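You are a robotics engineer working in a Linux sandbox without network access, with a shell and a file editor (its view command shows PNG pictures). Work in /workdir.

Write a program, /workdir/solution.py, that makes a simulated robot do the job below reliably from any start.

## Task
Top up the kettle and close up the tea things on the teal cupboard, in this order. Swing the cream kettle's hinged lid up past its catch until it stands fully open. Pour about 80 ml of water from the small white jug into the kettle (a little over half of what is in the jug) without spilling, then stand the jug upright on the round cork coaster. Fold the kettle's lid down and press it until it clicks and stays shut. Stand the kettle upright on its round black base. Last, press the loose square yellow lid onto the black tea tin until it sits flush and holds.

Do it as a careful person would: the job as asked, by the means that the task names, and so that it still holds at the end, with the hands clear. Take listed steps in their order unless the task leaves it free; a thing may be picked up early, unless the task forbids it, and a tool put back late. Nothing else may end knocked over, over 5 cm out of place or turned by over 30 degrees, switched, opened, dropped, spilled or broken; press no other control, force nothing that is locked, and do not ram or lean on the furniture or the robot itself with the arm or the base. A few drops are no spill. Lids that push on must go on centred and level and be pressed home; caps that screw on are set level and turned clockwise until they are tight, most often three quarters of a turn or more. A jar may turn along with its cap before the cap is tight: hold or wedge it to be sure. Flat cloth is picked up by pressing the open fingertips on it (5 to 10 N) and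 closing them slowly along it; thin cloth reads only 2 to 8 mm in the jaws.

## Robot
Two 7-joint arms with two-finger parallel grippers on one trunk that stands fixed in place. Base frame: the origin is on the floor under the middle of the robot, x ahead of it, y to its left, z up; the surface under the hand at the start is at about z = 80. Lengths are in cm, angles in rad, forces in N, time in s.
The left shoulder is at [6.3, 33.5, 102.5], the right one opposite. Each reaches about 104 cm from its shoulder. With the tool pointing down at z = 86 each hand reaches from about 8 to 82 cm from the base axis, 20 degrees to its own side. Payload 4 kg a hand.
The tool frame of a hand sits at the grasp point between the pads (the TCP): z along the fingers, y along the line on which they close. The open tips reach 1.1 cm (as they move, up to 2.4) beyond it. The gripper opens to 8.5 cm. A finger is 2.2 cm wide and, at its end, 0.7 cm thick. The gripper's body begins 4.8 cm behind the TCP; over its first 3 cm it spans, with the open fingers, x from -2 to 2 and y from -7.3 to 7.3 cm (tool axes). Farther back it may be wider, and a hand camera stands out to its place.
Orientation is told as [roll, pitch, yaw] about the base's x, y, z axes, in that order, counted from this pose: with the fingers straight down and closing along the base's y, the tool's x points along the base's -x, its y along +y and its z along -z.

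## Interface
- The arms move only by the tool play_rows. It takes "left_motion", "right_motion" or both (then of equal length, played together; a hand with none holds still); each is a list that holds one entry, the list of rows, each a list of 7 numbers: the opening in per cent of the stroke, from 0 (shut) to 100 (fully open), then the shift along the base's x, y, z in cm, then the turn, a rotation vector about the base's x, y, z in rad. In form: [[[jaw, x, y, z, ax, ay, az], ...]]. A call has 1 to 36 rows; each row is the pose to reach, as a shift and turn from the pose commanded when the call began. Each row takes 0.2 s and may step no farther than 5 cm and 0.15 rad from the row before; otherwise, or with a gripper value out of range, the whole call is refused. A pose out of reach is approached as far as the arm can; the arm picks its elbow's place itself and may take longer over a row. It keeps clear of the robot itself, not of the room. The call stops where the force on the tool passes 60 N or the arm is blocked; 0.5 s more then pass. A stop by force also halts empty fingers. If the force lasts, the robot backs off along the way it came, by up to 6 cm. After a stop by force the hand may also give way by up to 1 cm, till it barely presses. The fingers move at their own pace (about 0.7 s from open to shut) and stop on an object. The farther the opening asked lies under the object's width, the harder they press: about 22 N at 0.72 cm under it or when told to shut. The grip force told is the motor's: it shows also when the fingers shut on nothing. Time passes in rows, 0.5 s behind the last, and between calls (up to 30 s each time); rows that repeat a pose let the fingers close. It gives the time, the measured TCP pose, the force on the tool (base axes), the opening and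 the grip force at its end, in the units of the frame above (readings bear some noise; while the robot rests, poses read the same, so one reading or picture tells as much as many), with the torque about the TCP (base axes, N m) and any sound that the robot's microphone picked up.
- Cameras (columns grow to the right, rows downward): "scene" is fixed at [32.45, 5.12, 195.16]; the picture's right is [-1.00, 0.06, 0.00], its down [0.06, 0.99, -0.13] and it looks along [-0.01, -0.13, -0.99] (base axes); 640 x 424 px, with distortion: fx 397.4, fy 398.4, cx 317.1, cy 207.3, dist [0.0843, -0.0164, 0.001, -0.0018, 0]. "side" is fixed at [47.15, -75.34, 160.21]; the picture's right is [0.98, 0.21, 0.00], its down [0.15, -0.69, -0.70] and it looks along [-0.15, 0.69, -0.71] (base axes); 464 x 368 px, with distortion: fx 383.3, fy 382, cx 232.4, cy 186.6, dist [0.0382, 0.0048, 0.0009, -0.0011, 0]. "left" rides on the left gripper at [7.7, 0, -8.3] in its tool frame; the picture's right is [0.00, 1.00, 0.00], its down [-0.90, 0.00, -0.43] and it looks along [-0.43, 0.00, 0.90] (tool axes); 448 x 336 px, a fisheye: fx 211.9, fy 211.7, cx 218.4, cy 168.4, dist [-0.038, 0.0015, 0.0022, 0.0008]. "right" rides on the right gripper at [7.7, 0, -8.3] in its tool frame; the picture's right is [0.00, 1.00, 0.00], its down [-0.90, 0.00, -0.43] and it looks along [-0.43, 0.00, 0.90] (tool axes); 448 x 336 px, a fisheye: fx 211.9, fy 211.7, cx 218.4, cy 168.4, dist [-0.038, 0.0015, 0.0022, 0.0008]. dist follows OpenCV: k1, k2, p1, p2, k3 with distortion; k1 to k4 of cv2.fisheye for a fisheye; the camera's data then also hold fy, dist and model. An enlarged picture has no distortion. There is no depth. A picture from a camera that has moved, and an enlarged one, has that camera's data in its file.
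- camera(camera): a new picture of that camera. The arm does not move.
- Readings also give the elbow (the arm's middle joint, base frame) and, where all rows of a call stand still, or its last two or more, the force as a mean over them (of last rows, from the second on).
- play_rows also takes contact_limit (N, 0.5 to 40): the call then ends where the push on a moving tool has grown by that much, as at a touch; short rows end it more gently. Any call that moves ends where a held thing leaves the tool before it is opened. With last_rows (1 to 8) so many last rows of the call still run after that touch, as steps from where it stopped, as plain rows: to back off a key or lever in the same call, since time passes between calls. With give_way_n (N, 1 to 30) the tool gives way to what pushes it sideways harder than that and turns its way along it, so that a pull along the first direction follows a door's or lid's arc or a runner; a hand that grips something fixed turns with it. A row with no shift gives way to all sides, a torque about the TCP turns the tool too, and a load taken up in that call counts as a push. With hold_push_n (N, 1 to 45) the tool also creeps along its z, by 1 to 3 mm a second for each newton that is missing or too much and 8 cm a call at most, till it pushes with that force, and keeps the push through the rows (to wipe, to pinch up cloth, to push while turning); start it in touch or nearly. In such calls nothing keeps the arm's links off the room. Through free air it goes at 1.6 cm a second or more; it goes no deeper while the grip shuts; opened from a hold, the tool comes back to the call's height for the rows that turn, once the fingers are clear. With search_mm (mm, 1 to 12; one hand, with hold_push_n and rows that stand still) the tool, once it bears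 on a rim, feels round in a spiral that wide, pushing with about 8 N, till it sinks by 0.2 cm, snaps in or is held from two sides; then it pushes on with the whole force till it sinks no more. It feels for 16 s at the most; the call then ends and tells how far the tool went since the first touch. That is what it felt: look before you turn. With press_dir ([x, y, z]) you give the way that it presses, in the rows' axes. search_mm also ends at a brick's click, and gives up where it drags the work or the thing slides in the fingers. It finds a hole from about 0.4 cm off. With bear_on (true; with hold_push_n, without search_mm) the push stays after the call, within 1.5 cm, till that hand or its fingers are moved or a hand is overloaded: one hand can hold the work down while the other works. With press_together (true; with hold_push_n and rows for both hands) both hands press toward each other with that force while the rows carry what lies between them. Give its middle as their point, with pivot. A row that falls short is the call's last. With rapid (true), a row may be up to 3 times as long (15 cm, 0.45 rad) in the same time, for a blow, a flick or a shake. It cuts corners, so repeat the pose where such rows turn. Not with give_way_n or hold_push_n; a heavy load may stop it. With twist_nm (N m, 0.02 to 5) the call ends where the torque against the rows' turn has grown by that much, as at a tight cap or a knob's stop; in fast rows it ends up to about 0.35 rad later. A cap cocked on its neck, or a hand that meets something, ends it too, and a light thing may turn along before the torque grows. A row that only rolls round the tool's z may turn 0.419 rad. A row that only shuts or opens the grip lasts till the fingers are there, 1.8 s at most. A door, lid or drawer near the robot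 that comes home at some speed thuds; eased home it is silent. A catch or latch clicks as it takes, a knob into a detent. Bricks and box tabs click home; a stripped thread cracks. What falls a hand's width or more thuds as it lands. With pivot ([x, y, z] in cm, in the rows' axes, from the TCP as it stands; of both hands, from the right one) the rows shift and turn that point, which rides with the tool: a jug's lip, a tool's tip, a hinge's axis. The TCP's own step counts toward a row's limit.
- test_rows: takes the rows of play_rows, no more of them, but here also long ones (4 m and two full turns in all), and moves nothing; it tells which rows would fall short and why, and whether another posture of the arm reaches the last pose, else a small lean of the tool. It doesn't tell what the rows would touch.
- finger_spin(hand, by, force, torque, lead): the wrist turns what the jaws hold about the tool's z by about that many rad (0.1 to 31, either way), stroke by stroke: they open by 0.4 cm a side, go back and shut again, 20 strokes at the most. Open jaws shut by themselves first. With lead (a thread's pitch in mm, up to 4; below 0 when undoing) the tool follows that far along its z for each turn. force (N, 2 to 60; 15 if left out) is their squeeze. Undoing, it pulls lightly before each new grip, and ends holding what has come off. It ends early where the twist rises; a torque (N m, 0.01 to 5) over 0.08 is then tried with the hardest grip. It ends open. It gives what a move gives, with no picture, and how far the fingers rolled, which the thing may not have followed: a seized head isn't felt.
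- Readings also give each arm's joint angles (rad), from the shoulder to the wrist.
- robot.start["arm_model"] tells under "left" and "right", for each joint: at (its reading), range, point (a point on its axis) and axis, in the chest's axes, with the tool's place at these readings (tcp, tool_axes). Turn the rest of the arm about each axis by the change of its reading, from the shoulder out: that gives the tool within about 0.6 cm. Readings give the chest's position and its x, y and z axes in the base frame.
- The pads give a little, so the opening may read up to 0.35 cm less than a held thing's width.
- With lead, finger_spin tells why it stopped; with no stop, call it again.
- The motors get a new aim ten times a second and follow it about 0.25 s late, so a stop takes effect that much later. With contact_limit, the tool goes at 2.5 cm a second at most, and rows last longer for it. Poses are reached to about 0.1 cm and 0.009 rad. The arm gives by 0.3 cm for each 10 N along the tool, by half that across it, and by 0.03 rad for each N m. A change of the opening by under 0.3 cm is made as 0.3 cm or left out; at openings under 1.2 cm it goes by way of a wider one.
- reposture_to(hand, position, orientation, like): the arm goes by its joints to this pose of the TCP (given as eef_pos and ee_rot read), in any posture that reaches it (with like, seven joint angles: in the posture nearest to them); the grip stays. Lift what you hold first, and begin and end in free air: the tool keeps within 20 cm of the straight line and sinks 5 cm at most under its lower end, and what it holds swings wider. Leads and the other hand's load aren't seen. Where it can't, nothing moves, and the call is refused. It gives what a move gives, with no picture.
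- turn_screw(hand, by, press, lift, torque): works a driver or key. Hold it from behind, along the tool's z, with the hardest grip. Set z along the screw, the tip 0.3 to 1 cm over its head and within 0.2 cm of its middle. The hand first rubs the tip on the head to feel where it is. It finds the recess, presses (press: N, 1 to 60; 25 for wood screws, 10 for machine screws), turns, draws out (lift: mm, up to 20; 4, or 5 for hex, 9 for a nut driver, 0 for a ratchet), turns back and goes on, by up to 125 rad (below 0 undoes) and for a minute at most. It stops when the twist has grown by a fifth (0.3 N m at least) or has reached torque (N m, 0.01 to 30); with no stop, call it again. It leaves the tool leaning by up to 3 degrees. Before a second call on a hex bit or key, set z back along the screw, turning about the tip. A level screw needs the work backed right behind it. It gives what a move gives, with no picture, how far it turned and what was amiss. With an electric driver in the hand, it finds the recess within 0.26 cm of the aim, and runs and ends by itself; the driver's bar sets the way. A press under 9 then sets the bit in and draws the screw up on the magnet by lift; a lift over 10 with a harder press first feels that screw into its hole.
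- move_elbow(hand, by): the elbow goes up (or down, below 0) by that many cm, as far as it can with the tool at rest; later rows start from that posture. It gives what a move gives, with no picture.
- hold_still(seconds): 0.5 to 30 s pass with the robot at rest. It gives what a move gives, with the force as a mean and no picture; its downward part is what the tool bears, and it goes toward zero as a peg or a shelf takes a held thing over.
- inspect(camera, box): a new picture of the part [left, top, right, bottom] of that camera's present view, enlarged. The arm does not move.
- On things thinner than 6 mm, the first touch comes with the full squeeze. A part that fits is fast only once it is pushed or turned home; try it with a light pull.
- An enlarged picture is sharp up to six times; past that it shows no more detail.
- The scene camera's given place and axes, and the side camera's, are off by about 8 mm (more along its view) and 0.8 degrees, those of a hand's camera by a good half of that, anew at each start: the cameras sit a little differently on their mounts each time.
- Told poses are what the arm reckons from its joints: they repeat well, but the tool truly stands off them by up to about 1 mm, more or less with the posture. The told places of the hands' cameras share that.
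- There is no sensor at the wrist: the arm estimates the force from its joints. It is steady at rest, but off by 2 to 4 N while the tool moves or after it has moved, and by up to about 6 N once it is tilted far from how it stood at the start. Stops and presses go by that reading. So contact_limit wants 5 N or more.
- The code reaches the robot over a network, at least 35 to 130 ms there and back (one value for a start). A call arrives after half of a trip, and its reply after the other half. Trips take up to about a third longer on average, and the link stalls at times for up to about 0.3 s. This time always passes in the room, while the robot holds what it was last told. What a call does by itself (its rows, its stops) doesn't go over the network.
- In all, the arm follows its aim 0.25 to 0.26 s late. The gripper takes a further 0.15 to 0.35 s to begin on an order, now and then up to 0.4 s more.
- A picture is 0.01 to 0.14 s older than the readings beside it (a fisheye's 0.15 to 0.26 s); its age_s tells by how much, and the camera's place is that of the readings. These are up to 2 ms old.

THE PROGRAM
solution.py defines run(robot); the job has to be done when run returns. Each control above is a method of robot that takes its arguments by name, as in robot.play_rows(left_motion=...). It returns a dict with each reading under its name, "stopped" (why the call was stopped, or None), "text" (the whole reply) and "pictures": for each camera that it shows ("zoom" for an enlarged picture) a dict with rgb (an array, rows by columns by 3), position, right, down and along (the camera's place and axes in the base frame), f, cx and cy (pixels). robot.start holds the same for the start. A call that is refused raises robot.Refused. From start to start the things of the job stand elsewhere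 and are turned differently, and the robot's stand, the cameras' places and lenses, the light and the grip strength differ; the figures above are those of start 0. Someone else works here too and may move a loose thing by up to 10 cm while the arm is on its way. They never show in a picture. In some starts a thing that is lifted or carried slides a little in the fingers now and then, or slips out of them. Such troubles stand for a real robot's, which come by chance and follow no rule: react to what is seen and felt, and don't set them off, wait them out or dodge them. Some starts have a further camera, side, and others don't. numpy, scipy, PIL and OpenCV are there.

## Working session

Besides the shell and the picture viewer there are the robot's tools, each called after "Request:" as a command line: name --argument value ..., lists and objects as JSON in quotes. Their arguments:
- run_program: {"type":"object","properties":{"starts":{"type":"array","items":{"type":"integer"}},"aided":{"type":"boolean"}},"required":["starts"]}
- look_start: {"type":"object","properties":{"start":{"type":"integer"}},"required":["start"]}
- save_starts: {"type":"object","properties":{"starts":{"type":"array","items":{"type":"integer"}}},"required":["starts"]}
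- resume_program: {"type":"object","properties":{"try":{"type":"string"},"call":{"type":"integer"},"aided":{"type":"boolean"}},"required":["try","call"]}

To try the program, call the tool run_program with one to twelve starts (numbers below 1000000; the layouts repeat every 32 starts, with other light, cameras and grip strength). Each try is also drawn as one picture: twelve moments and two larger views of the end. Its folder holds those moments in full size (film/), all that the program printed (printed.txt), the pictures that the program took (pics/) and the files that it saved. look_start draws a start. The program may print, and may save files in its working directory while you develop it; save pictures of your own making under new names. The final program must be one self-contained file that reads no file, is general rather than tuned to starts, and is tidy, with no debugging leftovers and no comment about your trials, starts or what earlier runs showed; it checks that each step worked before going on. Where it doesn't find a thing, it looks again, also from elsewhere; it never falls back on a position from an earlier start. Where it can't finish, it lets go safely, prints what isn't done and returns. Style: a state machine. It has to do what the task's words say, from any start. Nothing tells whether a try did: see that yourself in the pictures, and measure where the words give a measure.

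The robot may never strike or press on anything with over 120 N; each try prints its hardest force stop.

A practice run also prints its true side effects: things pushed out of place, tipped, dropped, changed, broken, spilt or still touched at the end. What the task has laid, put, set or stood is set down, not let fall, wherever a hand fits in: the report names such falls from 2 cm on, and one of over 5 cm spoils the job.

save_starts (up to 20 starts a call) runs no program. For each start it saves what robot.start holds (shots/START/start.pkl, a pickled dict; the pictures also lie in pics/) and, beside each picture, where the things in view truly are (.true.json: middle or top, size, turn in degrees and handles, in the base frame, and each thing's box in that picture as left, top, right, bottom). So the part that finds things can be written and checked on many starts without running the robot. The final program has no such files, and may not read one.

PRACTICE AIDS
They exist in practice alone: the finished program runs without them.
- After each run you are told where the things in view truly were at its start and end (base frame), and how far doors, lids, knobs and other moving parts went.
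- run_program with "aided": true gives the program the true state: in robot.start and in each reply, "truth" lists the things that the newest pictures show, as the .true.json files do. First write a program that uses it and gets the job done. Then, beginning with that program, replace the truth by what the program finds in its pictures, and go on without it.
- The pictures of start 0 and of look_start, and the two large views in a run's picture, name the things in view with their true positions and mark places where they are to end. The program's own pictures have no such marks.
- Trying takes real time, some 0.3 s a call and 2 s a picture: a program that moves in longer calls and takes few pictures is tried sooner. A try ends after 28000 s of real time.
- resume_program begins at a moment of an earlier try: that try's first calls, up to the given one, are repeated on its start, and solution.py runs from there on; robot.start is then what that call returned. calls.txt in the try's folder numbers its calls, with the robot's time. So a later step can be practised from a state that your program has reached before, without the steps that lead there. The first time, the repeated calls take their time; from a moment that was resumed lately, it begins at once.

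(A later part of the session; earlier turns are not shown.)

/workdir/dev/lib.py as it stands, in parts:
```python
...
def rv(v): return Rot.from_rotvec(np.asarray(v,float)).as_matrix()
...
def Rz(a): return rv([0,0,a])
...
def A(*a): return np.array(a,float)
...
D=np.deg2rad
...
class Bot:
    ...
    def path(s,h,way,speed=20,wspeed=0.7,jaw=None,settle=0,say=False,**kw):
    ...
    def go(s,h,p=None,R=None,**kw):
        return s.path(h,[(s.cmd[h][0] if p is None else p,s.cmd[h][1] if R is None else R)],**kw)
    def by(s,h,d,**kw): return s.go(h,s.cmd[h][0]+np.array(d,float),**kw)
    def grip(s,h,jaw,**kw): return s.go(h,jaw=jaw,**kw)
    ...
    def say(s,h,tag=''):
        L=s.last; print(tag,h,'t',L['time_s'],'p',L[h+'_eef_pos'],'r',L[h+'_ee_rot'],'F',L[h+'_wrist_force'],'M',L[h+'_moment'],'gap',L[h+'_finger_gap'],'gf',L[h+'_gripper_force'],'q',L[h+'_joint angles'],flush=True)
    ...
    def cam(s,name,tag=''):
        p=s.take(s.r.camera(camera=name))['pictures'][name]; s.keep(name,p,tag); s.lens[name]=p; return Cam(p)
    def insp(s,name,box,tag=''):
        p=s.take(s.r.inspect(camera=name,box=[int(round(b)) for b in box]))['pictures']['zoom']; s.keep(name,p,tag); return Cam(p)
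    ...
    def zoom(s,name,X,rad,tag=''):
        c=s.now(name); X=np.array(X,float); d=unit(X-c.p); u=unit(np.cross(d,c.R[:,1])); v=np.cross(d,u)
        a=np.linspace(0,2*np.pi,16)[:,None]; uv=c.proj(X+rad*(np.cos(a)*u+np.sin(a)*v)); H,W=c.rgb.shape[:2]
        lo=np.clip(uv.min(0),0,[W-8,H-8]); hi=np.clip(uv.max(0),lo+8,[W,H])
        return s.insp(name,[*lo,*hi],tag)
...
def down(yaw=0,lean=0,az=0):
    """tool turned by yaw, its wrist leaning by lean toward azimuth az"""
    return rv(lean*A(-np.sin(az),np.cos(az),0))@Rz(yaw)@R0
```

Request:
run_program --starts '[1,2,3,4,5,8,10,14,19,21,22,24]' --aided true

```text
start 1: the program ran to its end; ended at 77 s after 64 calls; force stops 0; side effects: none; picture: runs/012_start1/film.png
truly, at the start (base frame, cm): kettle lid middle [45.4, -16.8, 99.9], turned to -0.0 degrees (shut 0.0, open 82.0); milk jug middle [40.7, 4.1, 85.0], turned 12.0 degrees; kettle middle [45.5, -14.0, 89.8], turned 90.0 degrees; coaster middle [32.2, 20.0, 80.3], turned 61.0 degrees; electric kettle base top [40.8, -38.5, 81.7], turned -67.0 degrees; tea tin middle [60.9, 14.4, 85.6], turned -126.0 degrees; lid middle [46.0, 27.0, 80.9], turned 0.0 degrees; kettle switch middle [55.2, -11.6, 82.2], turned to -0.0 degrees (shut 0.0, open 14.0)
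truly, at the end (base frame, cm): kettle lid middle [45.4, -16.8, 99.9], turned to -0.0 degrees (shut 0.0, open 82.0); milk jug middle [40.6, 4.1, 85.0], turned 12.0 degrees; kettle middle [45.5, -14.0, 89.8], turned 90.0 degrees; coaster middle [32.2, 20.0, 80.3], turned 61.0 degrees; electric kettle base top [40.8, -38.5, 81.7], turned -67.0 degrees; tea tin middle [60.9, 14.4, 85.6], turned -126.0 degrees; lid middle [46.0, 27.1, 80.9], turned 0.0 degrees; dial middle [57.0, 38.0, 84.8], turned to 0.0 degrees (shut 0.0, open 355.0); kitchen timer middle [57.0, 38.0, 81.7], turned -90.0 degrees; teaspoon middle [35.0, 37.0, 80.7], turned 10.0 degrees; kettle base middle [40.8, -38.5, 81.1], turned -157.0 degrees; kettle plug middle [66.8, -46.0, 98.0], turned -90.0 degrees; kettle cord middle [55.7, -48.2, 86.3]
truly, parts that move: kettle lid turns from 0 (shut) to 82 (open) degrees: -0 at the start, -0 to -0 on the way, -0 at the end; kettle switch turns from 0 (shut) to 14 (open) degrees: -0 at the start, -0 to -0 on the way, -0 at the end; dial turns from 0 (shut) to 355 (open) degrees: 0 at the start, 0 to 0 on the way, 0 at the end; left tea cupboard door turns from 0 (shut) to 108 (open) degrees: 0 at the start, 0 to 0 on the way, 0 at the end
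milk jug 39.4 -3.9/0/6.17 -3.8/0/6.17 -3.9/0/6.17 -3.8/0/6.17 -3.8/0/6.17 -3.9/0/6.17 -3.9/0/6.17 -3.8/0/6.17 -3.8/0/6.17 -3.9/0/6.17
lid 39.1 -0.6/0/8.16 -0.6/0/8.16 -0.6/0/8.16 -0.6/0/8.16 -0.6/0/8.16 -0.6/0/8.16 -0.7/0/8.16 -0.6/0/8.16 -0.6/0/8.16 -0.6/0/8.16

start 2: the program ran to its end; ended at 73 s after 63 calls; force stops 0; side effects: none; picture: runs/012_start2/film.png
truly, at the start (base frame, cm): kettle lid middle [56.5, -12.5, 99.9], turned to -0.0 degrees (shut 0.0, open 82.0); milk jug middle [32.0, 1.9, 85.0], turned -91.0 degrees; kettle middle [53.7, -12.4, 89.8], turned 178.0 degrees; coaster middle [33.2, 25.4, 80.3], turned -39.0 degrees; electric kettle base top [57.4, -42.9, 81.7], turned -2.0 degrees; tea tin middle [52.8, 5.6, 85.6], turned -106.0 degrees; lid middle [46.0, 27.0, 80.9], turned 0.0 degrees; kettle switch middle [51.5, -2.7, 82.2], turned to -0.0 degrees (shut 0.0, open 14.0); kettle plug middle [66.8, -46.0, 98.0], turned -90.0 degrees
truly, at the end (base frame, cm): kettle lid middle [56.5, -12.5, 99.9], turned to -0.0 degrees (shut 0.0, open 82.0); milk jug middle [32.0, 2.1, 85.0], turned -92.0 degrees; kettle middle [53.7, -12.4, 89.8], turned 178.0 degrees; coaster middle [33.2, 25.4, 80.3], turned -39.0 degrees; electric kettle base top [57.4, -42.9, 81.7], turned -2.0 degrees; tea tin middle [52.8, 5.6, 85.6], turned -106.0 degrees; lid middle [46.0, 27.0, 80.9], turned 0.0 degrees; dial middle [57.0, 38.0, 84.8], turned to 0.0 degrees (shut 0.0, open 355.0); teaspoon middle [35.0, 37.0, 80.7], turned 10.0 degrees; kitchen timer middle [57.0, 38.0, 81.7], turned -90.0 degrees; kettle switch middle [51.5, -2.7, 82.2], turned to -0.0 degrees (shut 0.0, open 14.0); kettle plug middle [66.8, -46.0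, 98.0], turned -90.0 degrees
truly, parts that move: kettle lid turns from 0 (shut) to 82 (open) degrees: -0 at the start, -0 to -0 on the way, -0 at the end; kettle switch turns from 0 (shut) to 14 (open) degrees: -0 at the start, -0 to -0 on the way, -0 at the end; dial turns from 0 (shut) to 355 (open) degrees: 0 at the start, 0 to 0 on the way, 0 at the end; left tea cupboard door turns from 0 (shut) to 108 (open) degrees: 0 at the start, 0 to 0 on the way, 0 at the end
milk jug 24.4 -3.8/0/6.16 -4.1/1/6.16 -4.1/1/6.16 -4.1/1/6.16 -4.1/1/6.16 -4.2/1/6.16 -4.2/1/6.16 -4.1/1/6.16 -4.1/1/6.16 -4.2/1/6.16
lid 25.0 -0.6/0/8.17 -0.6/0/8.17 -0.6/0/8.17 -0.6/0/8.17 -0.6/0/8.17 -0.6/0/8.17 -0.6/0/8.17 -0.6/0/8.17 -0.6/0/8.17 -0.6/0/8.17

start 3: the program ran to its end; ended at 76 s after 63 calls; force stops 0; side effects: none; picture: runs/012_start3/film.png
truly, at the start (base frame, cm): kettle lid middle [50.3, -11.1, 99.9], turned to -0.0 degrees (shut 0.0, open 82.0); milk jug middle [39.9, 7.8, 85.0], turned -29.0 degrees; kettle middle [47.6, -10.2, 89.8], turned 163.0 degrees; coaster middle [33.2, 24.9, 80.3], turned -170.0 degrees; electric kettle base top [58.4, -33.6, 81.9], turned 179.0 degrees; tea tin middle [54.8, 8.2, 85.6], turned -97.0 degrees; kettle switch middle [48.1, -0.2, 82.2], turned to -0.0 degrees (shut 0.0, open 14.0); lid middle [46.0, 27.0, 80.9], turned 0.0 degrees
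truly, at the end (base frame, cm): kettle lid middle [50.3, -11.1, 99.9], turned to -0.0 degrees (shut 0.0, open 82.0); milk jug middle [39.9, 7.9, 85.0], turned -29.0 degrees; kettle middle [47.6, -10.2, 89.8], turned 163.0 degrees; coaster middle [33.2, 24.9, 80.3], turned -170.0 degrees; electric kettle base top [58.4, -33.6, 81.9], turned 179.0 degrees; tea tin middle [54.8, 8.2, 85.6], turned -97.0 degrees; lid middle [46.0, 27.0, 80.9], turned 0.0 degrees; dial middle [57.0, 38.0, 84.8], turned to 0.0 degrees (shut 0.0, open 355.0); kitchen timer middle [57.0, 38.0, 81.7], turned -90.0 degrees; teaspoon middle [35.0, 37.0, 80.7], turned 10.0 degrees; kettle switch middle [48.1, -0.2, 82.2], turned to -0.0 degrees (shut 0.0, open 14.0); kettle plug middle [66.8, -46.0, 98.0], turned -90.0 degrees; kettle cord middle [58.4, -40.9, 86.2]
truly, parts that move: kettle lid turns from 0 (shut) to 82 (open) degrees: -0 at the start, -0 to -0 on the way, -0 at the end; kettle switch turns from 0 (shut) to 14 (open) degrees: -0 at the start, -0 to -0 on the way, -0 at the end; dial turns from 0 (shut) to 355 (open) degrees: 0 at the start, 0 to 0 on the way, 0 at the end; left tea cupboard door turns from 0 (shut) to 108 (open) degrees: 0 at the start, 0 to 0 on the way, 0 at the end
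milk jug 26.7 -3.8/0/6.15 -3.9/0/6.15 -3.8/0/6.15 -3.8/0/6.15 -3.8/0/6.15 -3.8/0/6.15 -3.8/0/6.15 -3.8/0/6.15 -3.8/0/6.15 -3.8/0/6.15
lid 26.7 -0.6/0/8.17 -0.6/0/8.17 -0.5/0/8.17 -0.6/0/8.17 -0.5/0/8.17 -0.6/0/8.17 -0.6/0/8.17 -0.6/0/8.17 -0.6/0/8.17 -0.6/0/8.17

start 4: the program ran to its end; ended at 79 s after 64 calls; force stops 0; side effects: none; picture: runs/012_start4/film.png
truly, at the start (base frame, cm): kettle lid middle [52.8, -15.2, 99.9], turned to -0.0 degrees (shut 0.0, open 82.0); milk jug middle [32.6, 1.5, 85.0], turned 3.0 degrees; kettle middle [55.6, -15.3, 89.8], turned -2.0 degrees; coaster middle [32.2, 15.9, 80.3], turned -90.0 degrees; electric kettle base top [53.0, -37.7, 81.7], turned -100.0 degrees; tea tin middle [59.4, 16.9, 85.6], turned 144.0 degrees; lid middle [46.0, 22.0, 80.9], turned 0.0 degrees; teaspoon middle [35.0, 32.0, 80.7], turned 10.0 degrees
truly, at the end (base frame, cm): kettle lid middle [52.8, -15.2, 99.9], turned to -0.0 degrees (shut 0.0, open 82.0); milk jug middle [32.4, 1.6, 85.0], turned 5.0 degrees; kettle middle [55.6, -15.3, 89.8], turned -2.0 degrees; coaster middle [32.2, 15.9, 80.3], turned -90.0 degrees; electric kettle base top [53.0, -37.7, 81.7], turned -100.0 degrees; tea tin middle [59.4, 16.9, 85.6], turned 144.0 degrees; lid middle [46.0, 22.1, 80.9], turned 0.0 degrees; dial middle [57.0, 33.0, 84.8], turned to 0.0 degrees (shut 0.0, open 355.0); kitchen timer middle [57.0, 33.0, 81.7], turned -90.0 degrees; teaspoon middle [35.0, 32.0, 80.7], turned 10.0 degrees; kettle plug middle [66.8, -51.0, 98.0], turned -90.0 degrees
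truly, parts that move: kettle lid turns from 0 (shut) to 82 (open) degrees: -0 at the start, -0 to -0 on the way, -0 at the end; kettle switch turns from 0 (shut) to 14 (open) degrees: -0 at the start, -0 to -0 on the way, -0 at the end; dial turns from 0 (shut) to 355 (open) degrees: 0 at the start, 0 to 0 on the way, 0 at the end; left tea cupboard door turns from 0 (shut) to 108 (open) degrees: 0 at the start, 0 to 0 on the way, 0 at the end
milk jug 39.2 -3.8/0/6.17 -3.8/0/6.17 -4.1/1/6.17 -4.1/1/6.17 -4.2/1/6.17 -4.1/1/6.17 -4.1/1/6.17 -4.1/1/6.17 -4.1/1/6.17 -4.1/2/6.17
lid 41.0 -0.6/0/8.16 -0.6/0/8.16 -0.6/0/8.16 -0.7/0/8.16 -0.6/0/8.16 -0.7/0/8.16 -0.6/0/8.16 -0.7/0/8.16 -0.6/0/8.16 -0.6/0/8.16

start 5: the program ran to its end; ended at 74 s after 63 calls; force stops 0; side effects: none; picture: runs/012_start5/film.png
truly, at the start (base frame, cm): kettle lid middle [53.4, -9.7, 99.9], turned to -0.0 degrees (shut 0.0, open 82.0); milk jug middle [29.9, 2.3, 85.0], turned -100.0 degrees; kettle middle [50.6, -9.6, 89.8], turned 180.0 degrees; coaster middle [33.2, 24.5, 80.3], turned 106.0 degrees; electric kettle base top [35.8, -39.0, 81.7], turned 22.0 degrees; tea tin middle [61.3, 9.1, 85.6], turned -19.0 degrees; kettle switch middle [48.2, 0.1, 82.2], turned to -0.0 degrees (shut 0.0, open 14.0); lid middle [46.0, 27.0, 80.9], turned 0.0 degrees; kettle base middle [35.8, -39.0, 81.1], turned -68.0 degrees
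truly, at the end (base frame, cm): kettle lid middle [53.4, -9.7, 99.9], turned to -0.0 degrees (shut 0.0, open 82.0); milk jug middle [30.0, 2.3, 85.0], turned -100.0 degrees; kettle middle [50.6, -9.6, 89.8], turned 180.0 degrees; coaster middle [33.2, 24.5, 80.3], turned 106.0 degrees; electric kettle base top [35.8, -39.0, 81.7], turned 22.0 degrees; tea tin middle [61.3, 9.1, 85.6], turned -19.0 degrees; lid middle [46.0, 27.0, 80.9], turned 0.0 degrees; dial middle [57.0, 38.0, 84.8], turned to 0.0 degrees (shut 0.0, open 355.0); kitchen timer middle [57.0, 38.0, 81.7], turned -90.0 degrees; teaspoon middle [35.0, 37.0, 80.7], turned 10.0 degrees; kettle switch middle [48.2, 0.1, 82.2], turned to -0.0 degrees (shut 0.0, open 14.0); kettle base middle [35.8, -39.0, 81.1], turned -68.0 degrees; kettle plug middle [66.8, -46.0, 98.0], turned -90.0 degrees; kettle cord middle [55.6, -40.6, 86.7]
truly, parts that move: kettle lid turns from 0 (shut) to 82 (open) degrees: -0 at the start, -0 to -0 on the way, -0 at the end; kettle switch turns from 0 (shut) to 14 (open) degrees: -0 at the start, -0 to -0 on the way, -0 at the end; dial turns from 0 (shut) to 355 (open) degrees: 0 at the start, 0 to 0 on the way, 0 at the end; left tea cupboard door turns from 0 (shut) to 108 (open) degrees: 0 at the start, 0 to 0 on the way, 0 at the end
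milk jug 30.9 -3.9/0/6.16 -3.8/0/6.16 -3.8/0/6.16 -3.8/0/6.16 -3.8/0/6.16 -3.8/0/6.16 -3.8/0/6.16 -3.8/0/6.16 -3.8/0/6.16 -3.8/0/6.16
lid 30.4 -0.7/0/8.17 -0.6/0/8.17 -0.7/0/8.17 -0.6/0/8.17 -0.6/0/8.17 -0.7/0/8.17 -0.6/0/8.17 -0.7/0/8.17 -0.6/0/8.17 -0.6/0/8.17

start 8: the program ran to its end; ended at 73 s after 63 calls; force stops 0; side effects: none; picture: runs/012_start8/film.png
truly, at the start (base frame, cm): kettle lid middle [54.8, -17.6, 99.9], turned to -0.0 degrees (shut 0.0, open 82.0); milk jug middle [44.5, 5.3, 85.0], turned 58.0 degrees; kettle middle [56.4, -19.9, 89.8], turned -56.0 degrees; coaster middle [31.2, 15.9, 80.3], turned 175.0 degrees; electric kettle base top [54.9, -44.0, 81.9], turned 168.0 degrees; tea tin middle [58.5, 12.3, 85.6], turned 99.0 degrees; lid middle [46.0, 22.0, 80.9], turned 0.0 degrees
truly, at the end (base frame, cm): kettle lid middle [54.8, -17.6, 99.9], turned to -0.0 degrees (shut 0.0, open 82.0); milk jug middle [44.5, 5.3, 85.0], turned 58.0 degrees; kettle middle [56.4, -19.9, 89.8], turned -56.0 degrees; coaster middle [31.2, 15.9, 80.3], turned 175.0 degrees; electric kettle base top [54.9, -44.0, 81.9], turned 168.0 degrees; tea tin middle [58.5, 12.3, 85.6], turned 99.0 degrees; lid middle [46.1, 22.1, 80.9], turned 0.0 degrees; dial middle [57.0, 33.0, 84.8], turned to 0.0 degrees (shut 0.0, open 355.0); teaspoon middle [35.0, 32.0, 80.7], turned 10.0 degrees; kitchen timer middle [57.0, 33.0, 81.7], turned -90.0 degrees; kettle plug middle [66.8, -51.0, 98.0], turned -90.0 degrees; kettle cord middle [56.9, -47.4, 86.3]
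truly, parts that move: kettle lid turns from 0 (shut) to 82 (open) degrees: -0 at the start, -0 to -0 on the way, -0 at the end; dial turns from 0 (shut) to 355 (open) degrees: 0 at the start, 0 to 0 on the way, 0 at the end; kettle switch turns from 0 (shut) to 14 (open) degrees: -0 at the start, -0 to -0 on the way, -0 at the end; left tea cupboard door turns from 0 (shut) to 108 (open) degrees: 0 at the start, 0 to 0 on the way, 0 at the end
milk jug 42.4 -3.8/0/6.16 -3.8/0/6.16 -3.8/0/6.16 -3.8/0/6.16 -3.8/0/6.16 -3.8/0/6.16 -3.8/0/6.16 -3.8/0/6.16 -3.8/0/6.16 -3.8/0/6.16
lid 42.2 -0.7/0/8.16 -0.7/0/8.16 -0.7/0/8.16 -0.7/0/8.16 -0.7/0/8.16 -0.7/0/8.16 -0.7/0/8.16 -0.7/0/8.16 -0.7/0/8.16 -0.7/0/8.16

start 10: the program ran to its end; ended at 77 s after 63 calls; force stops 0; side effects: none; picture: runs/012_start10/film.png
truly, at the start (base frame, cm): kettle lid middle [53.3, -17.1, 99.9], turned to -0.0 degrees (shut 0.0, open 82.0); milk jug middle [32.4, 1.0, 85.0], turned 89.0 degrees; kettle middle [55.8, -15.8, 89.8], turned 28.0 degrees; coaster middle [32.5, 20.2, 80.3], turned 59.0 degrees; electric kettle base top [51.3, -39.3, 81.9], turned -135.0 degrees; tea tin middle [47.6, 2.9, 85.6], turned -158.0 degrees; lid middle [46.0, 22.0, 80.9], turned 0.0 degrees
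truly, at the end (base frame, cm): kettle lid middle [53.3, -17.1, 99.9], turned to -0.0 degrees (shut 0.0, open 82.0); milk jug middle [32.3, 1.0, 85.0], turned 92.0 degrees; kettle middle [55.8, -15.8, 89.8], turned 28.0 degrees; coaster middle [32.5, 20.2, 80.3], turned 59.0 degrees; electric kettle base top [51.3, -39.3, 81.9], turned -135.0 degrees; tea tin middle [47.6, 2.9, 85.6], turned -158.0 degrees; lid middle [46.0, 22.0, 80.9], turned 0.0 degrees; dial middle [57.0, 33.0, 84.8], turned to 0.0 degrees (shut 0.0, open 355.0); kitchen timer middle [57.0, 33.0, 81.7], turned -90.0 degrees; teaspoon middle [35.0, 32.0, 80.7], turned 10.0 degrees; kettle plug middle [66.8, -51.0, 98.0], turned -90.0 degrees; kettle cord middle [57.4, -48.9, 85.3]; kettle base middle [51.3, -39.3, 81.4], turned 135.0 degrees
truly, parts that move: kettle lid turns from 0 (shut) to 82 (open) degrees: -0 at the start, -0 to -0 on the way, -0 at the end; kettle switch turns from 0 (shut) to 14 (open) degrees: -0 at the start, -0 to -0 on the way, -0 at the end; dial turns from 0 (shut) to 355 (open) degrees: 0 at the start, 0 to 0 on the way, 0 at the end; left tea cupboard door turns from 0 (shut) to 108 (open) degrees: 0 at the start, 0 to 0 on the way, 0 at the end
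milk jug 40.8 -3.8/0/6.16 -3.8/0/6.16 -3.8/0/6.16 -3.8/0/6.16 -3.8/0/6.16 -3.8/0/6.16 -3.8/0/6.16 -4.1/1/6.16 -4.0/1/6.16 -4.1/1/6.16
lid 41.6 -0.6/0/8.16 -0.6/0/8.16 -0.6/0/8.16 -0.6/0/8.16 -0.6/0/8.16 -0.6/0/8.16 -0.6/0/8.16 -0.6/0/8.16 -0.6/0/8.16 -1.3/0/8.16
   note: ["stopped in row 4 (left hand): the force on the tool changed by as much as was asked; the commanded pose now lies on the row's line, as far along as the tool got"]
   stop stopped in row 4 (left hand): the force on the tool changed by as much as was asked; the commanded pose now lies on the row's line, as far along as the tool got at [45.97 21.98 82.17] aim [46.  22.  81.6]

start 14: the program ran to its end; ended at 75 s after 63 calls; force stops 0; side effects: none; picture: runs/012_start14/film.png
truly, at the start (base frame, cm): kettle lid middle [45.3, -14.6, 99.9], turned to -0.0 degrees (shut 0.0, open 82.0); milk jug middle [31.5, 3.7, 85.0], turned 143.0 degrees; kettle middle [42.5, -14.5, 89.8], turned -179.0 degrees; coaster middle [48.7, 4.0, 80.3], turned 5.0 degrees; electric kettle base top [45.1, -43.1, 81.7], turned 91.0 degrees; tea tin middle [62.9, 19.0, 85.6], turned 75.0 degrees; kettle switch middle [39.9, -4.9, 82.2], turned to -0.0 degrees (shut 0.0, open 14.0); lid middle [46.0, 27.0, 80.9], turned 0.0 degrees
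truly, at the end (base frame, cm): kettle lid middle [45.3, -14.6, 99.9], turned to -0.0 degrees (shut 0.0, open 82.0); milk jug middle [31.5, 3.8, 85.0], turned 143.0 degrees; kettle middle [42.5, -14.5, 89.8], turned -179.0 degrees; coaster middle [48.7, 4.0, 80.3], turned 5.0 degrees; electric kettle base top [45.1, -43.1, 81.7], turned 91.0 degrees; tea tin middle [62.9, 19.0, 85.6], turned 75.0 degrees; lid middle [46.0, 27.0, 80.9], turned 0.0 degrees; dial middle [57.0, 38.0, 84.8], turned to 0.0 degrees (shut 0.0, open 355.0); kitchen timer middle [57.0, 38.0, 81.7], turned -90.0 degrees; teaspoon middle [35.0, 37.0, 80.7], turned 10.0 degrees; kettle switch middle [39.9, -4.9, 82.2], turned to -0.0 degrees (shut 0.0, open 14.0); kettle base middle [45.1, -43.1, 81.1], turned 1.0 degrees; kettle plug middle [66.8, -46.0, 98.0], turned -90.0 degrees; kettle cord middle [56.2, -40.4, 86.4]
truly, parts that move: kettle lid turns from 0 (shut) to 82 (open) degrees: -0 at the start, -0 to -0 on the way, -0 at the end; kettle switch turns from 0 (shut) to 14 (open) degrees: -0 at the start, -0 to -0 on the way, -0 at the end; dial turns from 0 (shut) to 355 (open) degrees: 0 at the start, 0 to 0 on the way, 0 at the end; left tea cupboard door turns from 0 (shut) to 108 (open) degrees: 0 at the start, 0 to 0 on the way, 0 at the end
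milk jug 19.0 -3.8/0/6.17 -3.8/0/6.17 -3.8/0/6.17 -3.8/0/6.17 -3.8/0/6.17 -3.8/0/6.17 -3.8/0/6.17 -3.8/0/6.17 -3.8/0/6.17 -3.8/0/6.17
lid 19.7 -0.6/0/8.16 -0.6/0/8.16 -0.6/0/8.16 -0.6/0/8.16 -0.6/0/8.16 -0.6/0/8.16 -0.6/0/8.16 -0.6/0/8.16 -0.6/0/8.16 -0.6/0/8.16

start 19: the program ran to its end; ended at 80 s after 63 calls; force stops 0; side effects: none; picture: runs/012_start19/film.png
truly, at the start (base frame, cm): kettle lid middle [55.8, -12.8, 99.9], turned to -0.0 degrees (shut 0.0, open 82.0); milk jug middle [32.9, 1.4, 85.0], turned -102.0 degrees; kettle middle [53.2, -11.8, 89.8], turned 159.0 degrees; coaster middle [31.3, 24.8, 80.3], turned -96.0 degrees; electric kettle base top [40.2, -36.6, 81.7], turned -58.0 degrees; tea tin middle [56.4, 17.7, 85.6], turned 100.0 degrees; lid middle [46.0, 27.0, 80.9], turned 0.0 degrees; kettle switch middle [54.3, -1.9, 82.2], turned to -0.0 degrees (shut 0.0, open 14.0)
truly, at the end (base frame, cm): kettle lid middle [55.8, -12.8, 99.9], turned to -0.0 degrees (shut 0.0, open 82.0); milk jug middle [32.9, 1.4, 85.0], turned -102.0 degrees; kettle middle [53.2, -11.8, 89.8], turned 159.0 degrees; coaster middle [31.3, 24.8, 80.3], turned -96.0 degrees; electric kettle base top [40.2, -36.6, 81.7], turned -58.0 degrees; tea tin middle [56.4, 17.7, 85.6], turned 100.0 degrees; lid middle [45.9, 27.0, 80.9], turned 0.0 degrees; dial middle [57.0, 38.0, 84.8], turned to 0.0 degrees (shut 0.0, open 355.0); kitchen timer middle [57.0, 38.0, 81.7], turned -90.0 degrees; teaspoon middle [35.0, 37.0, 80.7], turned 10.0 degrees; kettle switch middle [54.3, -1.9, 82.2], turned to -0.0 degrees (shut 0.0, open 14.0); kettle base middle [40.2, -36.6, 81.1], turned -148.0 degrees; kettle plug middle [66.8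, -46.0, 98.0], turned -90.0 degrees; kettle cord middle [56.1, -47.3, 85.9]
truly, parts that move: kettle lid turns from 0 (shut) to 82 (open) degrees: -0 at the start, -0 to -0 on the way, -0 at the end; kettle switch turns from 0 (shut) to 14 (open) degrees: -0 at the start, -0 to -0 on the way, -0 at the end; dial turns from 0 (shut) to 355 (open) degrees: 0 at the start, 0 to 0 on the way, 0 at the end; left tea cupboard door turns from 0 (shut) to 108 (open) degrees: 0 at the start, 0 to 0 on the way, 0 at the end
milk jug 31.0 -3.8/0/6.15 -3.8/0/6.15 -3.8/0/6.15 -3.8/0/6.15 -3.8/0/6.15 -3.8/0/6.15 -3.8/0/6.15 -3.7/0/6.15 -3.8/0/6.15 -3.8/0/6.15
lid 30.2 -0.6/0/8.16 -0.6/0/8.16 -0.6/0/8.16 -0.6/0/8.16 -0.6/0/8.16 -0.7/0/8.16 -0.6/0/8.16 -0.6/0/8.16 -0.6/0/8.16 -0.6/0/8.16

start 21: the program ran to its end; ended at 78 s after 63 calls; force stops 0; side effects: none; picture: runs/012_start21/film.png
truly, at the start (base frame, cm): kettle lid middle [53.9, -7.1, 99.9], turned to -0.0 degrees (shut 0.0, open 82.0); milk jug middle [35.8, -12.7, 85.0], turned 102.0 degrees; kettle middle [56.4, -5.8, 89.8], turned 28.0 degrees; coaster middle [33.6, 20.0, 80.3], turned 159.0 degrees; electric kettle base top [54.7, -42.3, 81.7], turned 94.0 degrees; tea tin middle [60.0, 27.9, 85.6], turned 77.0 degrees; lid middle [46.0, 27.0, 80.9], turned 0.0 degrees
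truly, at the end (base frame, cm): kettle lid middle [53.9, -7.1, 99.9], turned to -0.0 degrees (shut 0.0, open 82.0); milk jug middle [35.8, -12.7, 85.0], turned 102.0 degrees; kettle middle [56.4, -5.8, 89.8], turned 28.0 degrees; coaster middle [33.6, 20.0, 80.3], turned 159.0 degrees; electric kettle base top [54.7, -42.3, 81.7], turned 94.0 degrees; tea tin middle [60.0, 27.9, 85.6], turned 77.0 degrees; lid middle [46.0, 27.0, 80.9], turned 0.0 degrees; dial middle [57.0, 38.0, 84.8], turned to 0.0 degrees (shut 0.0, open 355.0); teaspoon middle [35.0, 37.0, 80.7], turned 10.0 degrees; kitchen timer middle [57.0, 38.0, 81.7], turned -90.0 degrees; kettle plug middle [66.8, -46.0, 98.0], turned -90.0 degrees
truly, parts that move: kettle lid turns from 0 (shut) to 82 (open) degrees: -0 at the start, -0 to -0 on the way, -0 at the end; kettle switch turns from 0 (shut) to 14 (open) degrees: -0 at the start, -0 to -0 on the way, -0 at the end; dial turns from 0 (shut) to 355 (open) degrees: 0 at the start, 0 to 0 on the way, 0 at the end; left tea cupboard door turns from 0 (shut) to 108 (open) degrees: 0 at the start, 0 to 0 on the way, 0 at the end
milk jug 43.1 -3.8/0/6.16 -3.8/0/6.16 -3.8/0/6.16 -3.9/0/6.16 -3.8/0/6.16 -3.8/0/6.16 -3.8/0/6.16 -3.8/0/6.16 -3.8/0/6.16 -3.8/0/6.16
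lid 44.5 -0.6/0/8.17 -0.6/0/8.17 -0.7/0/8.17 -0.7/0/8.17 -0.7/0/8.17 -0.6/0/8.17 -0.6/0/8.17 -0.7/0/8.17 -0.7/0/8.17 -0.6/0/8.17

start 22: the program ran to its end; ended at 76 s after 63 calls; force stops 0; side effects: none; picture: runs/012_start22/film.png
truly, at the start (base frame, cm): kettle lid middle [58.7, -2.5, 99.9], turned to -0.0 degrees (shut 0.0, open 82.0); milk jug middle [32.9, -6.8, 85.0], turned 99.0 degrees; kettle middle [57.5, 0.0, 89.8], turned 117.0 degrees; coaster middle [31.4, 23.1, 80.3], turned -177.0 degrees; electric kettle base top [52.0, -29.6, 81.7], turned 56.0 degrees; tea tin middle [59.9, 20.6, 85.6], turned 97.0 degrees; lid middle [46.0, 32.0, 80.9], turned 0.0 degrees
truly, at the end (base frame, cm): kettle lid middle [58.7, -2.5, 99.9], turned to -0.0 degrees (shut 0.0, open 82.0); milk jug middle [32.9, -6.8, 85.0], turned 99.0 degrees; kettle middle [57.5, 0.0, 89.8], turned 117.0 degrees; coaster middle [31.4, 23.1, 80.3], turned -177.0 degrees; electric kettle base top [52.0, -29.6, 81.7], turned 56.0 degrees; tea tin middle [59.9, 20.6, 85.6], turned 97.0 degrees; lid middle [46.1, 32.0, 80.9], turned 0.0 degrees; dial middle [57.0, 43.0, 84.8], turned to 0.0 degrees (shut 0.0, open 355.0); teaspoon middle [35.0, 42.0, 80.7], turned 10.0 degrees; kitchen timer middle [57.0, 43.0, 81.7], turned -90.0 degrees; kettle switch middle [65.0, 6.5, 82.2], turned to -0.0 degrees (shut 0.0, open 14.0); kettle plug middle [66.8, -41.0, 98.0], turned -90.0 degrees
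truly, parts that move: kettle lid turns from 0 (shut) to 82 (open) degrees: -0 at the start, -0 to -0 on the way, -0 at the end; kettle switch turns from 0 (shut) to 14 (open) degrees: -0 at the start, -0 to -0 on the way, -0 at the end; dial turns from 0 (shut) to 355 (open) degrees: 0 at the start, 0 to 0 on the way, 0 at the end; left tea cupboard door turns from 0 (shut) to 108 (open) degrees: 0 at the start, 0 to 0 on the way, 0 at the end
milk jug 28.8 -3.8/0/6.15 -3.9/0/6.15 -3.9/0/6.15 -3.9/0/6.15 -3.8/0/6.15 -3.8/0/6.15 -3.8/0/6.15 -3.8/0/6.15 -3.9/0/6.15 -3.8/0/6.15
lid 28.6 -0.6/0/8.15 -0.6/0/8.15 -0.6/0/8.15 -0.6/0/8.15 -0.7/0/8.15 -0.6/0/8.15 -0.6/0/8.15 -0.6/0/8.15 -0.6/0/8.15 -0.6/0/8.15

start 24: the program ran to its end; ended at 76 s after 63 calls; force stops 0; side effects: none; picture: runs/012_start24/film.png
truly, at the start (base frame, cm): kettle lid middle [49.5, -6.6, 99.9], turned to -0.0 degrees (shut 0.0, open 82.0); milk jug middle [42.3, 14.2, 85.0], turned 100.0 degrees; kettle middle [52.0, -5.4, 89.8], turned 27.0 degrees; coaster middle [33.1, 30.5, 80.3], turned -57.0 degrees; electric kettle base top [51.7, -35.2, 81.7], turned -106.0 degrees; tea tin middle [62.3, 26.4, 85.6], turned -109.0 degrees; lid middle [46.0, 32.0, 80.9], turned 0.0 degrees; kettle switch middle [58.5, -12.9, 82.2], turned to -0.0 degrees (shut 0.0, open 14.0)
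truly, at the end (base frame, cm): kettle lid middle [49.5, -6.6, 99.9], turned to -0.0 degrees (shut 0.0, open 82.0); milk jug middle [42.2, 14.2, 85.0], turned 100.0 degrees; kettle middle [52.0, -5.4, 89.8], turned 27.0 degrees; coaster middle [33.1, 30.5, 80.3], turned -57.0 degrees; electric kettle base top [51.7, -35.2, 81.7], turned -106.0 degrees; tea tin middle [62.3, 26.4, 85.6], turned -109.0 degrees; lid middle [46.0, 32.0, 80.9], turned 0.0 degrees; dial middle [57.0, 43.0, 84.8], turned to 0.0 degrees (shut 0.0, open 355.0); teaspoon middle [35.0, 42.0, 80.7], turned 10.0 degrees; kitchen timer middle [57.0, 43.0, 81.7], turned -90.0 degrees; kettle cord middle [56.5, -44.9, 87.3]; kettle plug middle [66.8, -41.0, 98.0], turned -90.0 degrees
truly, parts that move: kettle lid turns from 0 (shut) to 82 (open) degrees: -0 at the start, -0 to -0 on the way, -0 at the end; kettle switch turns from 0 (shut) to 14 (open) degrees: -0 at the start, -0 to -0 on the way, -0 at the end; dial turns from 0 (shut) to 355 (open) degrees: 0 at the start, 0 to 0 on the way, 0 at the end; left tea cupboard door turns from 0 (shut) to 108 (open) degrees: 0 at the start, 0 to 0 on the way, 0 at the end
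milk jug 33.8 -3.9/0/6.17 -3.9/0/6.17 -3.8/0/6.17 -3.9/0/6.17 -3.9/0/6.17 -3.8/0/6.17 -3.9/0/6.17 -3.8/0/6.17 -3.9/0/6.17 -3.8/0/6.17
lid 33.3 -0.6/0/8.15 -0.6/0/8.15 -0.7/0/8.15 -0.6/0/8.15 -0.6/0/8.15 -0.6/0/8.15 -0.6/0/8.15 -0.6/0/8.15 -0.7/0/8.15 -0.6/0/8.15
```

```bash
cd /workdir; for d in $(ls -d runs/* | tail -12); do echo $d; cut -c1-250 $d/printed.txt; done
```

```text
runs/012_start1
milk jug 39.4 -3.9/0/6.17 -3.8/0/6.17 -3.9/0/6.17 -3.8/0/6.17 -3.8/0/6.17 -3.9/0/6.17 -3.9/0/6.17 -3.8/0/6.17 -3.8/0/6.17 -3.9/0/6.17
lid 39.1 -0.6/0/8.16 -0.6/0/8.16 -0.6/0/8.16 -0.6/0/8.16 -0.6/0/8.16 -0.6/0/8.16 -0.7/0/8.16 -0.6/0/8.16 -0.6/0/8.16 -0.6/0/8.16
runs/012_start10
milk jug 40.8 -3.8/0/6.16 -3.8/0/6.16 -3.8/0/6.16 -3.8/0/6.16 -3.8/0/6.16 -3.8/0/6.16 -3.8/0/6.16 -4.1/1/6.16 -4.0/1/6.16 -4.1/1/6.16
lid 41.6 -0.6/0/8.16 -0.6/0/8.16 -0.6/0/8.16 -0.6/0/8.16 -0.6/0/8.16 -0.6/0/8.16 -0.6/0/8.16 -0.6/0/8.16 -0.6/0/8.16 -1.3/0/8.16
   note: ["stopped in row 4 (left hand): the force on the tool changed by as much as was asked; the commanded pose now lies on the row's line, as far along as the tool got"]
   stop stopped in row 4 (left hand): the force on the tool changed by as much as was asked; the commanded pose now lies on the row's line, as far along as the tool got at [45.97 21.98 82.17] aim [46.  22.  81.6]
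runs/012_start14
milk jug 19.0 -3.8/0/6.17 -3.8/0/6.17 -3.8/0/6.17 -3.8/0/6.17 -3.8/0/6.17 -3.8/0/6.17 -3.8/0/6.17 -3.8/0/6.17 -3.8/0/6.17 -3.8/0/6.17
lid 19.7 -0.6/0/8.16 -0.6/0/8.16 -0.6/0/8.16 -0.6/0/8.16 -0.6/0/8.16 -0.6/0/8.16 -0.6/0/8.16 -0.6/0/8.16 -0.6/0/8.16 -0.6/0/8.16
runs/012_start19
milk jug 31.0 -3.8/0/6.15 -3.8/0/6.15 -3.8/0/6.15 -3.8/0/6.15 -3.8/0/6.15 -3.8/0/6.15 -3.8/0/6.15 -3.7/0/6.15 -3.8/0/6.15 -3.8/0/6.15
lid 30.2 -0.6/0/8.16 -0.6/0/8.16 -0.6/0/8.16 -0.6/0/8.16 -0.6/0/8.16 -0.7/0/8.16 -0.6/0/8.16 -0.6/0/8.16 -0.6/0/8.16 -0.6/0/8.16
runs/012_start2
milk jug 24.4 -3.8/0/6.16 -4.1/1/6.16 -4.1/1/6.16 -4.1/1/6.16 -4.1/1/6.16 -4.2/1/6.16 -4.2/1/6.16 -4.1/1/6.16 -4.1/1/6.16 -4.2/1/6.16
lid 25.0 -0.6/0/8.17 -0.6/0/8.17 -0.6/0/8.17 -0.6/0/8.17 -0.6/0/8.17 -0.6/0/8.17 -0.6/0/8.17 -0.6/0/8.17 -0.6/0/8.17 -0.6/0/8.17
runs/012_start21
milk jug 43.1 -3.8/0/6.16 -3.8/0/6.16 -3.8/0/6.16 -3.9/0/6.16 -3.8/0/6.16 -3.8/0/6.16 -3.8/0/6.16 -3.8/0/6.16 -3.8/0/6.16 -3.8/0/6.16
lid 44.5 -0.6/0/8.17 -0.6/0/8.17 -0.7/0/8.17 -0.7/0/8.17 -0.7/0/8.17 -0.6/0/8.17 -0.6/0/8.17 -0.7/0/8.17 -0.7/0/8.17 -0.6/0/8.17
runs/012_start22
milk jug 28.8 -3.8/0/6.15 -3.9/0/6.15 -3.9/0/6.15 -3.9/0/6.15 -3.8/0/6.15 -3.8/0/6.15 -3.8/0/6.15 -3.8/0/6.15 -3.9/0/6.15 -3.8/0/6.15
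lid 28.6 -0.6/0/8.15 -0.6/0/8.15 -0.6/0/8.15 -0.6/0/8.15 -0.7/0/8.15 -0.6/0/8.15 -0.6/0/8.15 -0.6/0/8.15 -0.6/0/8.15 -0.6/0/8.15
runs/012_start24
milk jug 33.8 -3.9/0/6.17 -3.9/0/6.17 -3.8/0/6.17 -3.9/0/6.17 -3.9/0/6.17 -3.8/0/6.17 -3.9/0/6.17 -3.8/0/6.17 -3.9/0/6.17 -3.8/0/6.17
lid 33.3 -0.6/0/8.15 -0.6/0/8.15 -0.7/0/8.15 -0.6/0/8.15 -0.6/0/8.15 -0.6/0/8.15 -0.6/0/8.15 -0.6/0/8.15 -0.7/0/8.15 -0.6/0/8.15
runs/012_start3
milk jug 26.7 -3.8/0/6.15 -3.9/0/6.15 -3.8/0/6.15 -3.8/0/6.15 -3.8/0/6.15 -3.8/0/6.15 -3.8/0/6.15 -3.8/0/6.15 -3.8/0/6.15 -3.8/0/6.15
lid 26.7 -0.6/0/8.17 -0.6/0/8.17 -0.5/0/8.17 -0.6/0/8.17 -0.5/0/8.17 -0.6/0/8.17 -0.6/0/8.17 -0.6/0/8.17 -0.6/0/8.17 -0.6/0/8.17
runs/012_start4
milk jug 39.2 -3.8/0/6.17 -3.8/0/6.17 -4.1/1/6.17 -4.1/1/6.17 -4.2/1/6.17 -4.1/1/6.17 -4.1/1/6.17 -4.1/1/6.17 -4.1/1/6.17 -4.1/2/6.17
lid 41.0 -0.6/0/8.16 -0.6/0/8.16 -0.6/0/8.16 -0.7/0/8.16 -0.6/0/8.16 -0.7/0/8.16 -0.6/0/8.16 -0.7/0/8.16 -0.6/0/8.16 -0.6/0/8.16
runs/012_start5
milk jug 30.9 -3.9/0/6.16 -3.8/0/6.16 -3.8/0/6.16 -3.8/0/6.16 -3.8/0/6.16 -3.8/0/6.16 -3.8/0/6.16 -3.8/0/6.16 -3.8/0/6.16 -3.8/0/6.16
lid 30.4 -0.7/0/8.17 -0.6/0/8.17 -0.7/0/8.17 -0.6/0/8.17 -0.6/0/8.17 -0.7/0/8.17 -0.6/0/8.17 -0.7/0/8.17 -0.6/0/8.17 -0.6/0/8.17
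runs/012_start8
milk jug 42.4 -3.8/0/6.16 -3.8/0/6.16 -3.8/0/6.16 -3.8/0/6.16 -3.8/0/6.16 -3.8/0/6.16 -3.8/0/6.16 -3.8/0/6.16 -3.8/0/6.16 -3.8/0/6.16
lid 42.2 -0.7/0/8.16 -0.7/0/8.16 -0.7/0/8.16 -0.7/0/8.16 -0.7/0/8.16 -0.7/0/8.16 -0.7/0/8.16 -0.7/0/8.16 -0.7/0/8.16 -0.7/0/8.16
```

```bash
cd /workdir; cat > solution.py <<'E'
import sys; sys.path.insert(0,'/workdir/dev')
from lib import *
def run(robot):
    b=Bot(robot); T=b.truth; Z=A(0,0,1); h='left'; b.cam('side'); J=A(50,5,80)
    for box in ([90,180,170,290],[265,180,345,290]): b.insp(h,box,'finger')
    def fr():
        y=D(T['milk jug']['yaw']); U=A(np.cos(y),np.sin(y),0); V=np.cross(Z,U); J=A(*T['milk jug']['centre'][:2],80)-1.8*U
        return y,U,V,J
    def st(tag,X=None):
        b.zoom('side',b.cmd[h][0] if X is None else X,17); j=T['milk jug']; L=b.last; print(tag,'gap',L[h+'_finger_gap'],'F',L[h+'_wrist_force'],'jug',j['centre'],j['tilt'],j['yaw'])
    y,U,V,J=fr(); R=down(y+np.pi); p=J+8.8*Z
    b.go(h,p+10*Z,R,jaw=100); b.go(h,p,speed=8); b.grip(h,0,settle=4); b.by(h,[0,0,2]); b.go(h,A(49,5,90.8),speed=10); b.go(h,R=down(D(90)));b.go(h,R=down(D(180))); b.by(h,[0,0,-2],speed=4); b.grip(h,100,settle=4); b.by(h,[0,0,10]); st('moved')
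    y,U,V,J=fr(); lam=D(58); R=down(y+np.pi/2,lam,y+np.pi/2); a=R[:,2]; p=J+6.15*Z
    b.go(h,J+A(0,6,18),down(y+np.pi/2)); b.go(h,p-9*a,R,settle=2); b.zoom(h,J+6*Z,8,'pre'); b.go(h,p,speed=6,contact_limit=8,settle=1); st('at'); b.cam(h,'at'); b.grip(h,0,settle=4); st('grip'); b.cam(h,'grip')
    print(T['milk jug'],T['kettle'])
    b.by(h,[0,0,21],speed=8,settle=1); st('up')
    ky=D(T['kettle']['yaw']); KU=A(np.cos(ky),np.sin(ky),0); K=A(*T['kettle']['centre'][:2],80)-2.8*KU
    lip=J-3.95*U+10*Z; Q=Rz(D(10)); tgt=K+Q@U*2.0+25.5*Z
    def pose(th): M=Q@rv(-V*D(th)); return tgt+M@(p-lip),M@R
    def look(tag):
        pp,RR=b.pose(h); b.zoom(h,pp+RR@R.T@(J+9.5*Z-p),4.6,tag)
    b.go(h,*pose(0),speed=8,settle=2); look('t0'); st('0',tgt); th0=0
    for th in (30,40,50,55,60,65,70,75,80):
        b.path(h,[pose(t) for t in np.linspace(th0,th,4)[1:]],wspeed=.25 if th<45 else .1,settle=8); look('t%d'%th); st(str(th),tgt); th0=th
    b.path(h,[pose(t) for t in np.linspace(th0,0,9)[1:]],wspeed=.4,settle=8); look('back'); st('0',tgt); print(T['milk jug'],T['kettle']); b.say(h)
E
```

```text
(no output)
```

Request:
resume_program --try "009_start0" --call 8 --aided true

```text
start 0: the program ran to its end; ended at 77 s after 59 calls; force stops 0; side effects: milk jug tipped; milk jug is still touched; picture: runs/013_start0/film.png
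truly, at the start (base frame, cm): kettle lid middle [37.8, -13.0, 99.9], turned to -0.0 degrees (shut 0.0, open 82.0); milk jug middle [55.1, 3.4, 85.0], turned -177.0 degrees; kettle middle [35.0, -12.8, 89.8], turned 177.0 degrees; coaster middle [36.9, 12.5, 80.3], turned 20.0 degrees; electric kettle base top [56.1, -36.7, 81.7], turned -62.0 degrees; tea tin middle [62.0, 19.3, 85.6], turned 75.0 degrees; lid middle [46.0, 27.0, 80.9], turned 0.0 degrees; kettle switch middle [33.1, -3.0, 82.2], turned to -0.0 degrees (shut 0.0, open 14.0)
truly, at the end (base frame, cm): kettle lid middle [30.1, -14.5, 105.6], turned to 81.8 degrees (shut 0.0, open 82.0); milk jug middle [47.2, -11.3, 107.0], turned 10.0 degrees; kettle middle [32.2, -15.1, 89.8], turned 163.0 degrees; coaster middle [36.9, 12.5, 80.3], turned 20.0 degrees; electric kettle base top [56.1, -36.7, 81.7], turned -62.0 degrees; tea tin middle [62.0, 19.3, 85.6], turned 75.0 degrees; kettle switch middle [32.7, -5.1, 82.2], turned to 0.0 degrees (shut 0.0, open 14.0); kettle base middle [56.1, -36.7, 81.1], turned -152.0 degrees; kettle plug middle [66.8, -46.0, 98.0], turned -90.0 degrees
truly, parts that move: kettle lid turns from 0 (shut) to 82 (open) degrees: -0 at the start, -0 to 82 on the way, 81.8 at the end; kettle switch turns from 0 (shut) to 14 (open) degrees: -0 at the start, -0 to -0 on the way, 0 at the end; dial turns from 0 (shut) to 355 (open) degrees: 0 at the start, 0 to 0 on the way, 0 at the end
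.8, 5.0, 105.9] 1 0.0
0 gap 7.08 F [2.7, 2.5, -4.7] jug [45.5, -11.5, 100.4] 3 10.0
30 gap 7.04 F [-0.3, 2.2, -3.3] jug [47.2, -11.2, 103.9] 29 10.0
40 gap 7.04 F [0.5, 1.0, -3.4] jug [47.4, -11.2, 105.3] 39 10.0
50 gap 7.04 F [1.7, 1.7, -4.1] jug [47.3, -11.2, 106.6] 49 10.0
55 gap 7.04 F [0.0, -0.5, -3.3] jug [47.2, -11.3, 107.0] 52 10.0
   note: ["left hand out of reach, approached as far as the arm can: row 4 (row 4: the arm would meet the robot's body; short by 0.3 cm and 0.052 rad)"]
60 gap 7.04 F [0.1, -0.5, -3.3] jug [47.2, -11.3, 107.0] 52 10.0
   note: ["left hand out of reach, approached as far as the arm can: row 4 (row 4: the arm would meet the robot's body; short by 0.3 cm and 0.052 rad)"]
   stop None at [ 45.1  -11.7  106.33] aim [ 44.846 -11.703 107.453]
65 gap 7.04 F [0.1, -0.5, -3.3] jug [47.2, -11.3, 107.0] 52 10.0
   note: ["left hand out of reach, approached as far as the arm can: row 3 (row 3: the arm would meet the robot's body; short by 0.3 cm and 0.052 rad)"]
   stop None at [ 45.1  -11.7  106.33] aim [ 44.659 -11.736 107.895]
70 gap 7.04 F [0.1, -0.5, -3.3] jug [47.2, -11.3, 107.0] 52 10.0
   note: ["left hand out of reach, approached as far as the arm can: row 3 (row 3: the arm would meet the robot's body; short by 0.3 cm and 0.052 rad)"]
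   stop None at [ 45.1  -11.7  106.33] aim [ 44.435 -11.776 108.319]
75 gap 7.04 F [0.0, -0.5, -3.2] jug [47.2, -11.3, 107.0] 52 10.0
   note: ["left hand out of reach, approached as far as the arm can: row 3 (row 3: the arm would meet the robot's body; short by 0.3 cm and 0.052 rad)"]
   stop None at [ 45.1  -11.7  106.33] aim [ 44.175 -11.822 108.721]
80 gap 7.04 F [0.1, -0.5, -3.2] jug [47.2, -11.3, 107.0] 52 10.0
   note: ["left hand out of reach, approached as far as the arm can: row 1 (row 1: the arm would meet the robot's body; short by 0.4 cm and 0.07 rad)"]
   stop None at [ 45.1  -11.7  106.33] aim [ 43.656 -11.913 101.65 ]
0 gap 7.04 F [0.1, -0.5, -3.3] jug [47.2, -11.3, 107.0] 52 10.0
{'name': 'milk jug', 'centre': [47.2, -11.3, 107.0], 'size': [11.5, 7.5, 10.0], 'yaw': 10.0, 'tilt': 52, 'foot_top_z': [99.3, 114.7], 'handles': [[49.4, -10.9, 112.0]]} {'name': 'kettle', 'centre': [32.2, -15.1, 89.8], 'size': [21.9, 15.6, 19.6], 'yaw': 163.0, 'tilt': 0, 'foot_top_z': [80.0, 99.6], 'handles': [[23.2, -12.4, 91.3]]}
 left t 76.7 p [45.1, -11.7, 106.33] r [-1.188, 0.544, 0.838] F [0.1, -0.5, -3.3] M [-0.21, 0.08, 0.06] gap 7.04 gf 19.9 q [1.728, 0.714, 1.45, 2.276, -2.365, 1.107, 3.065]
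```

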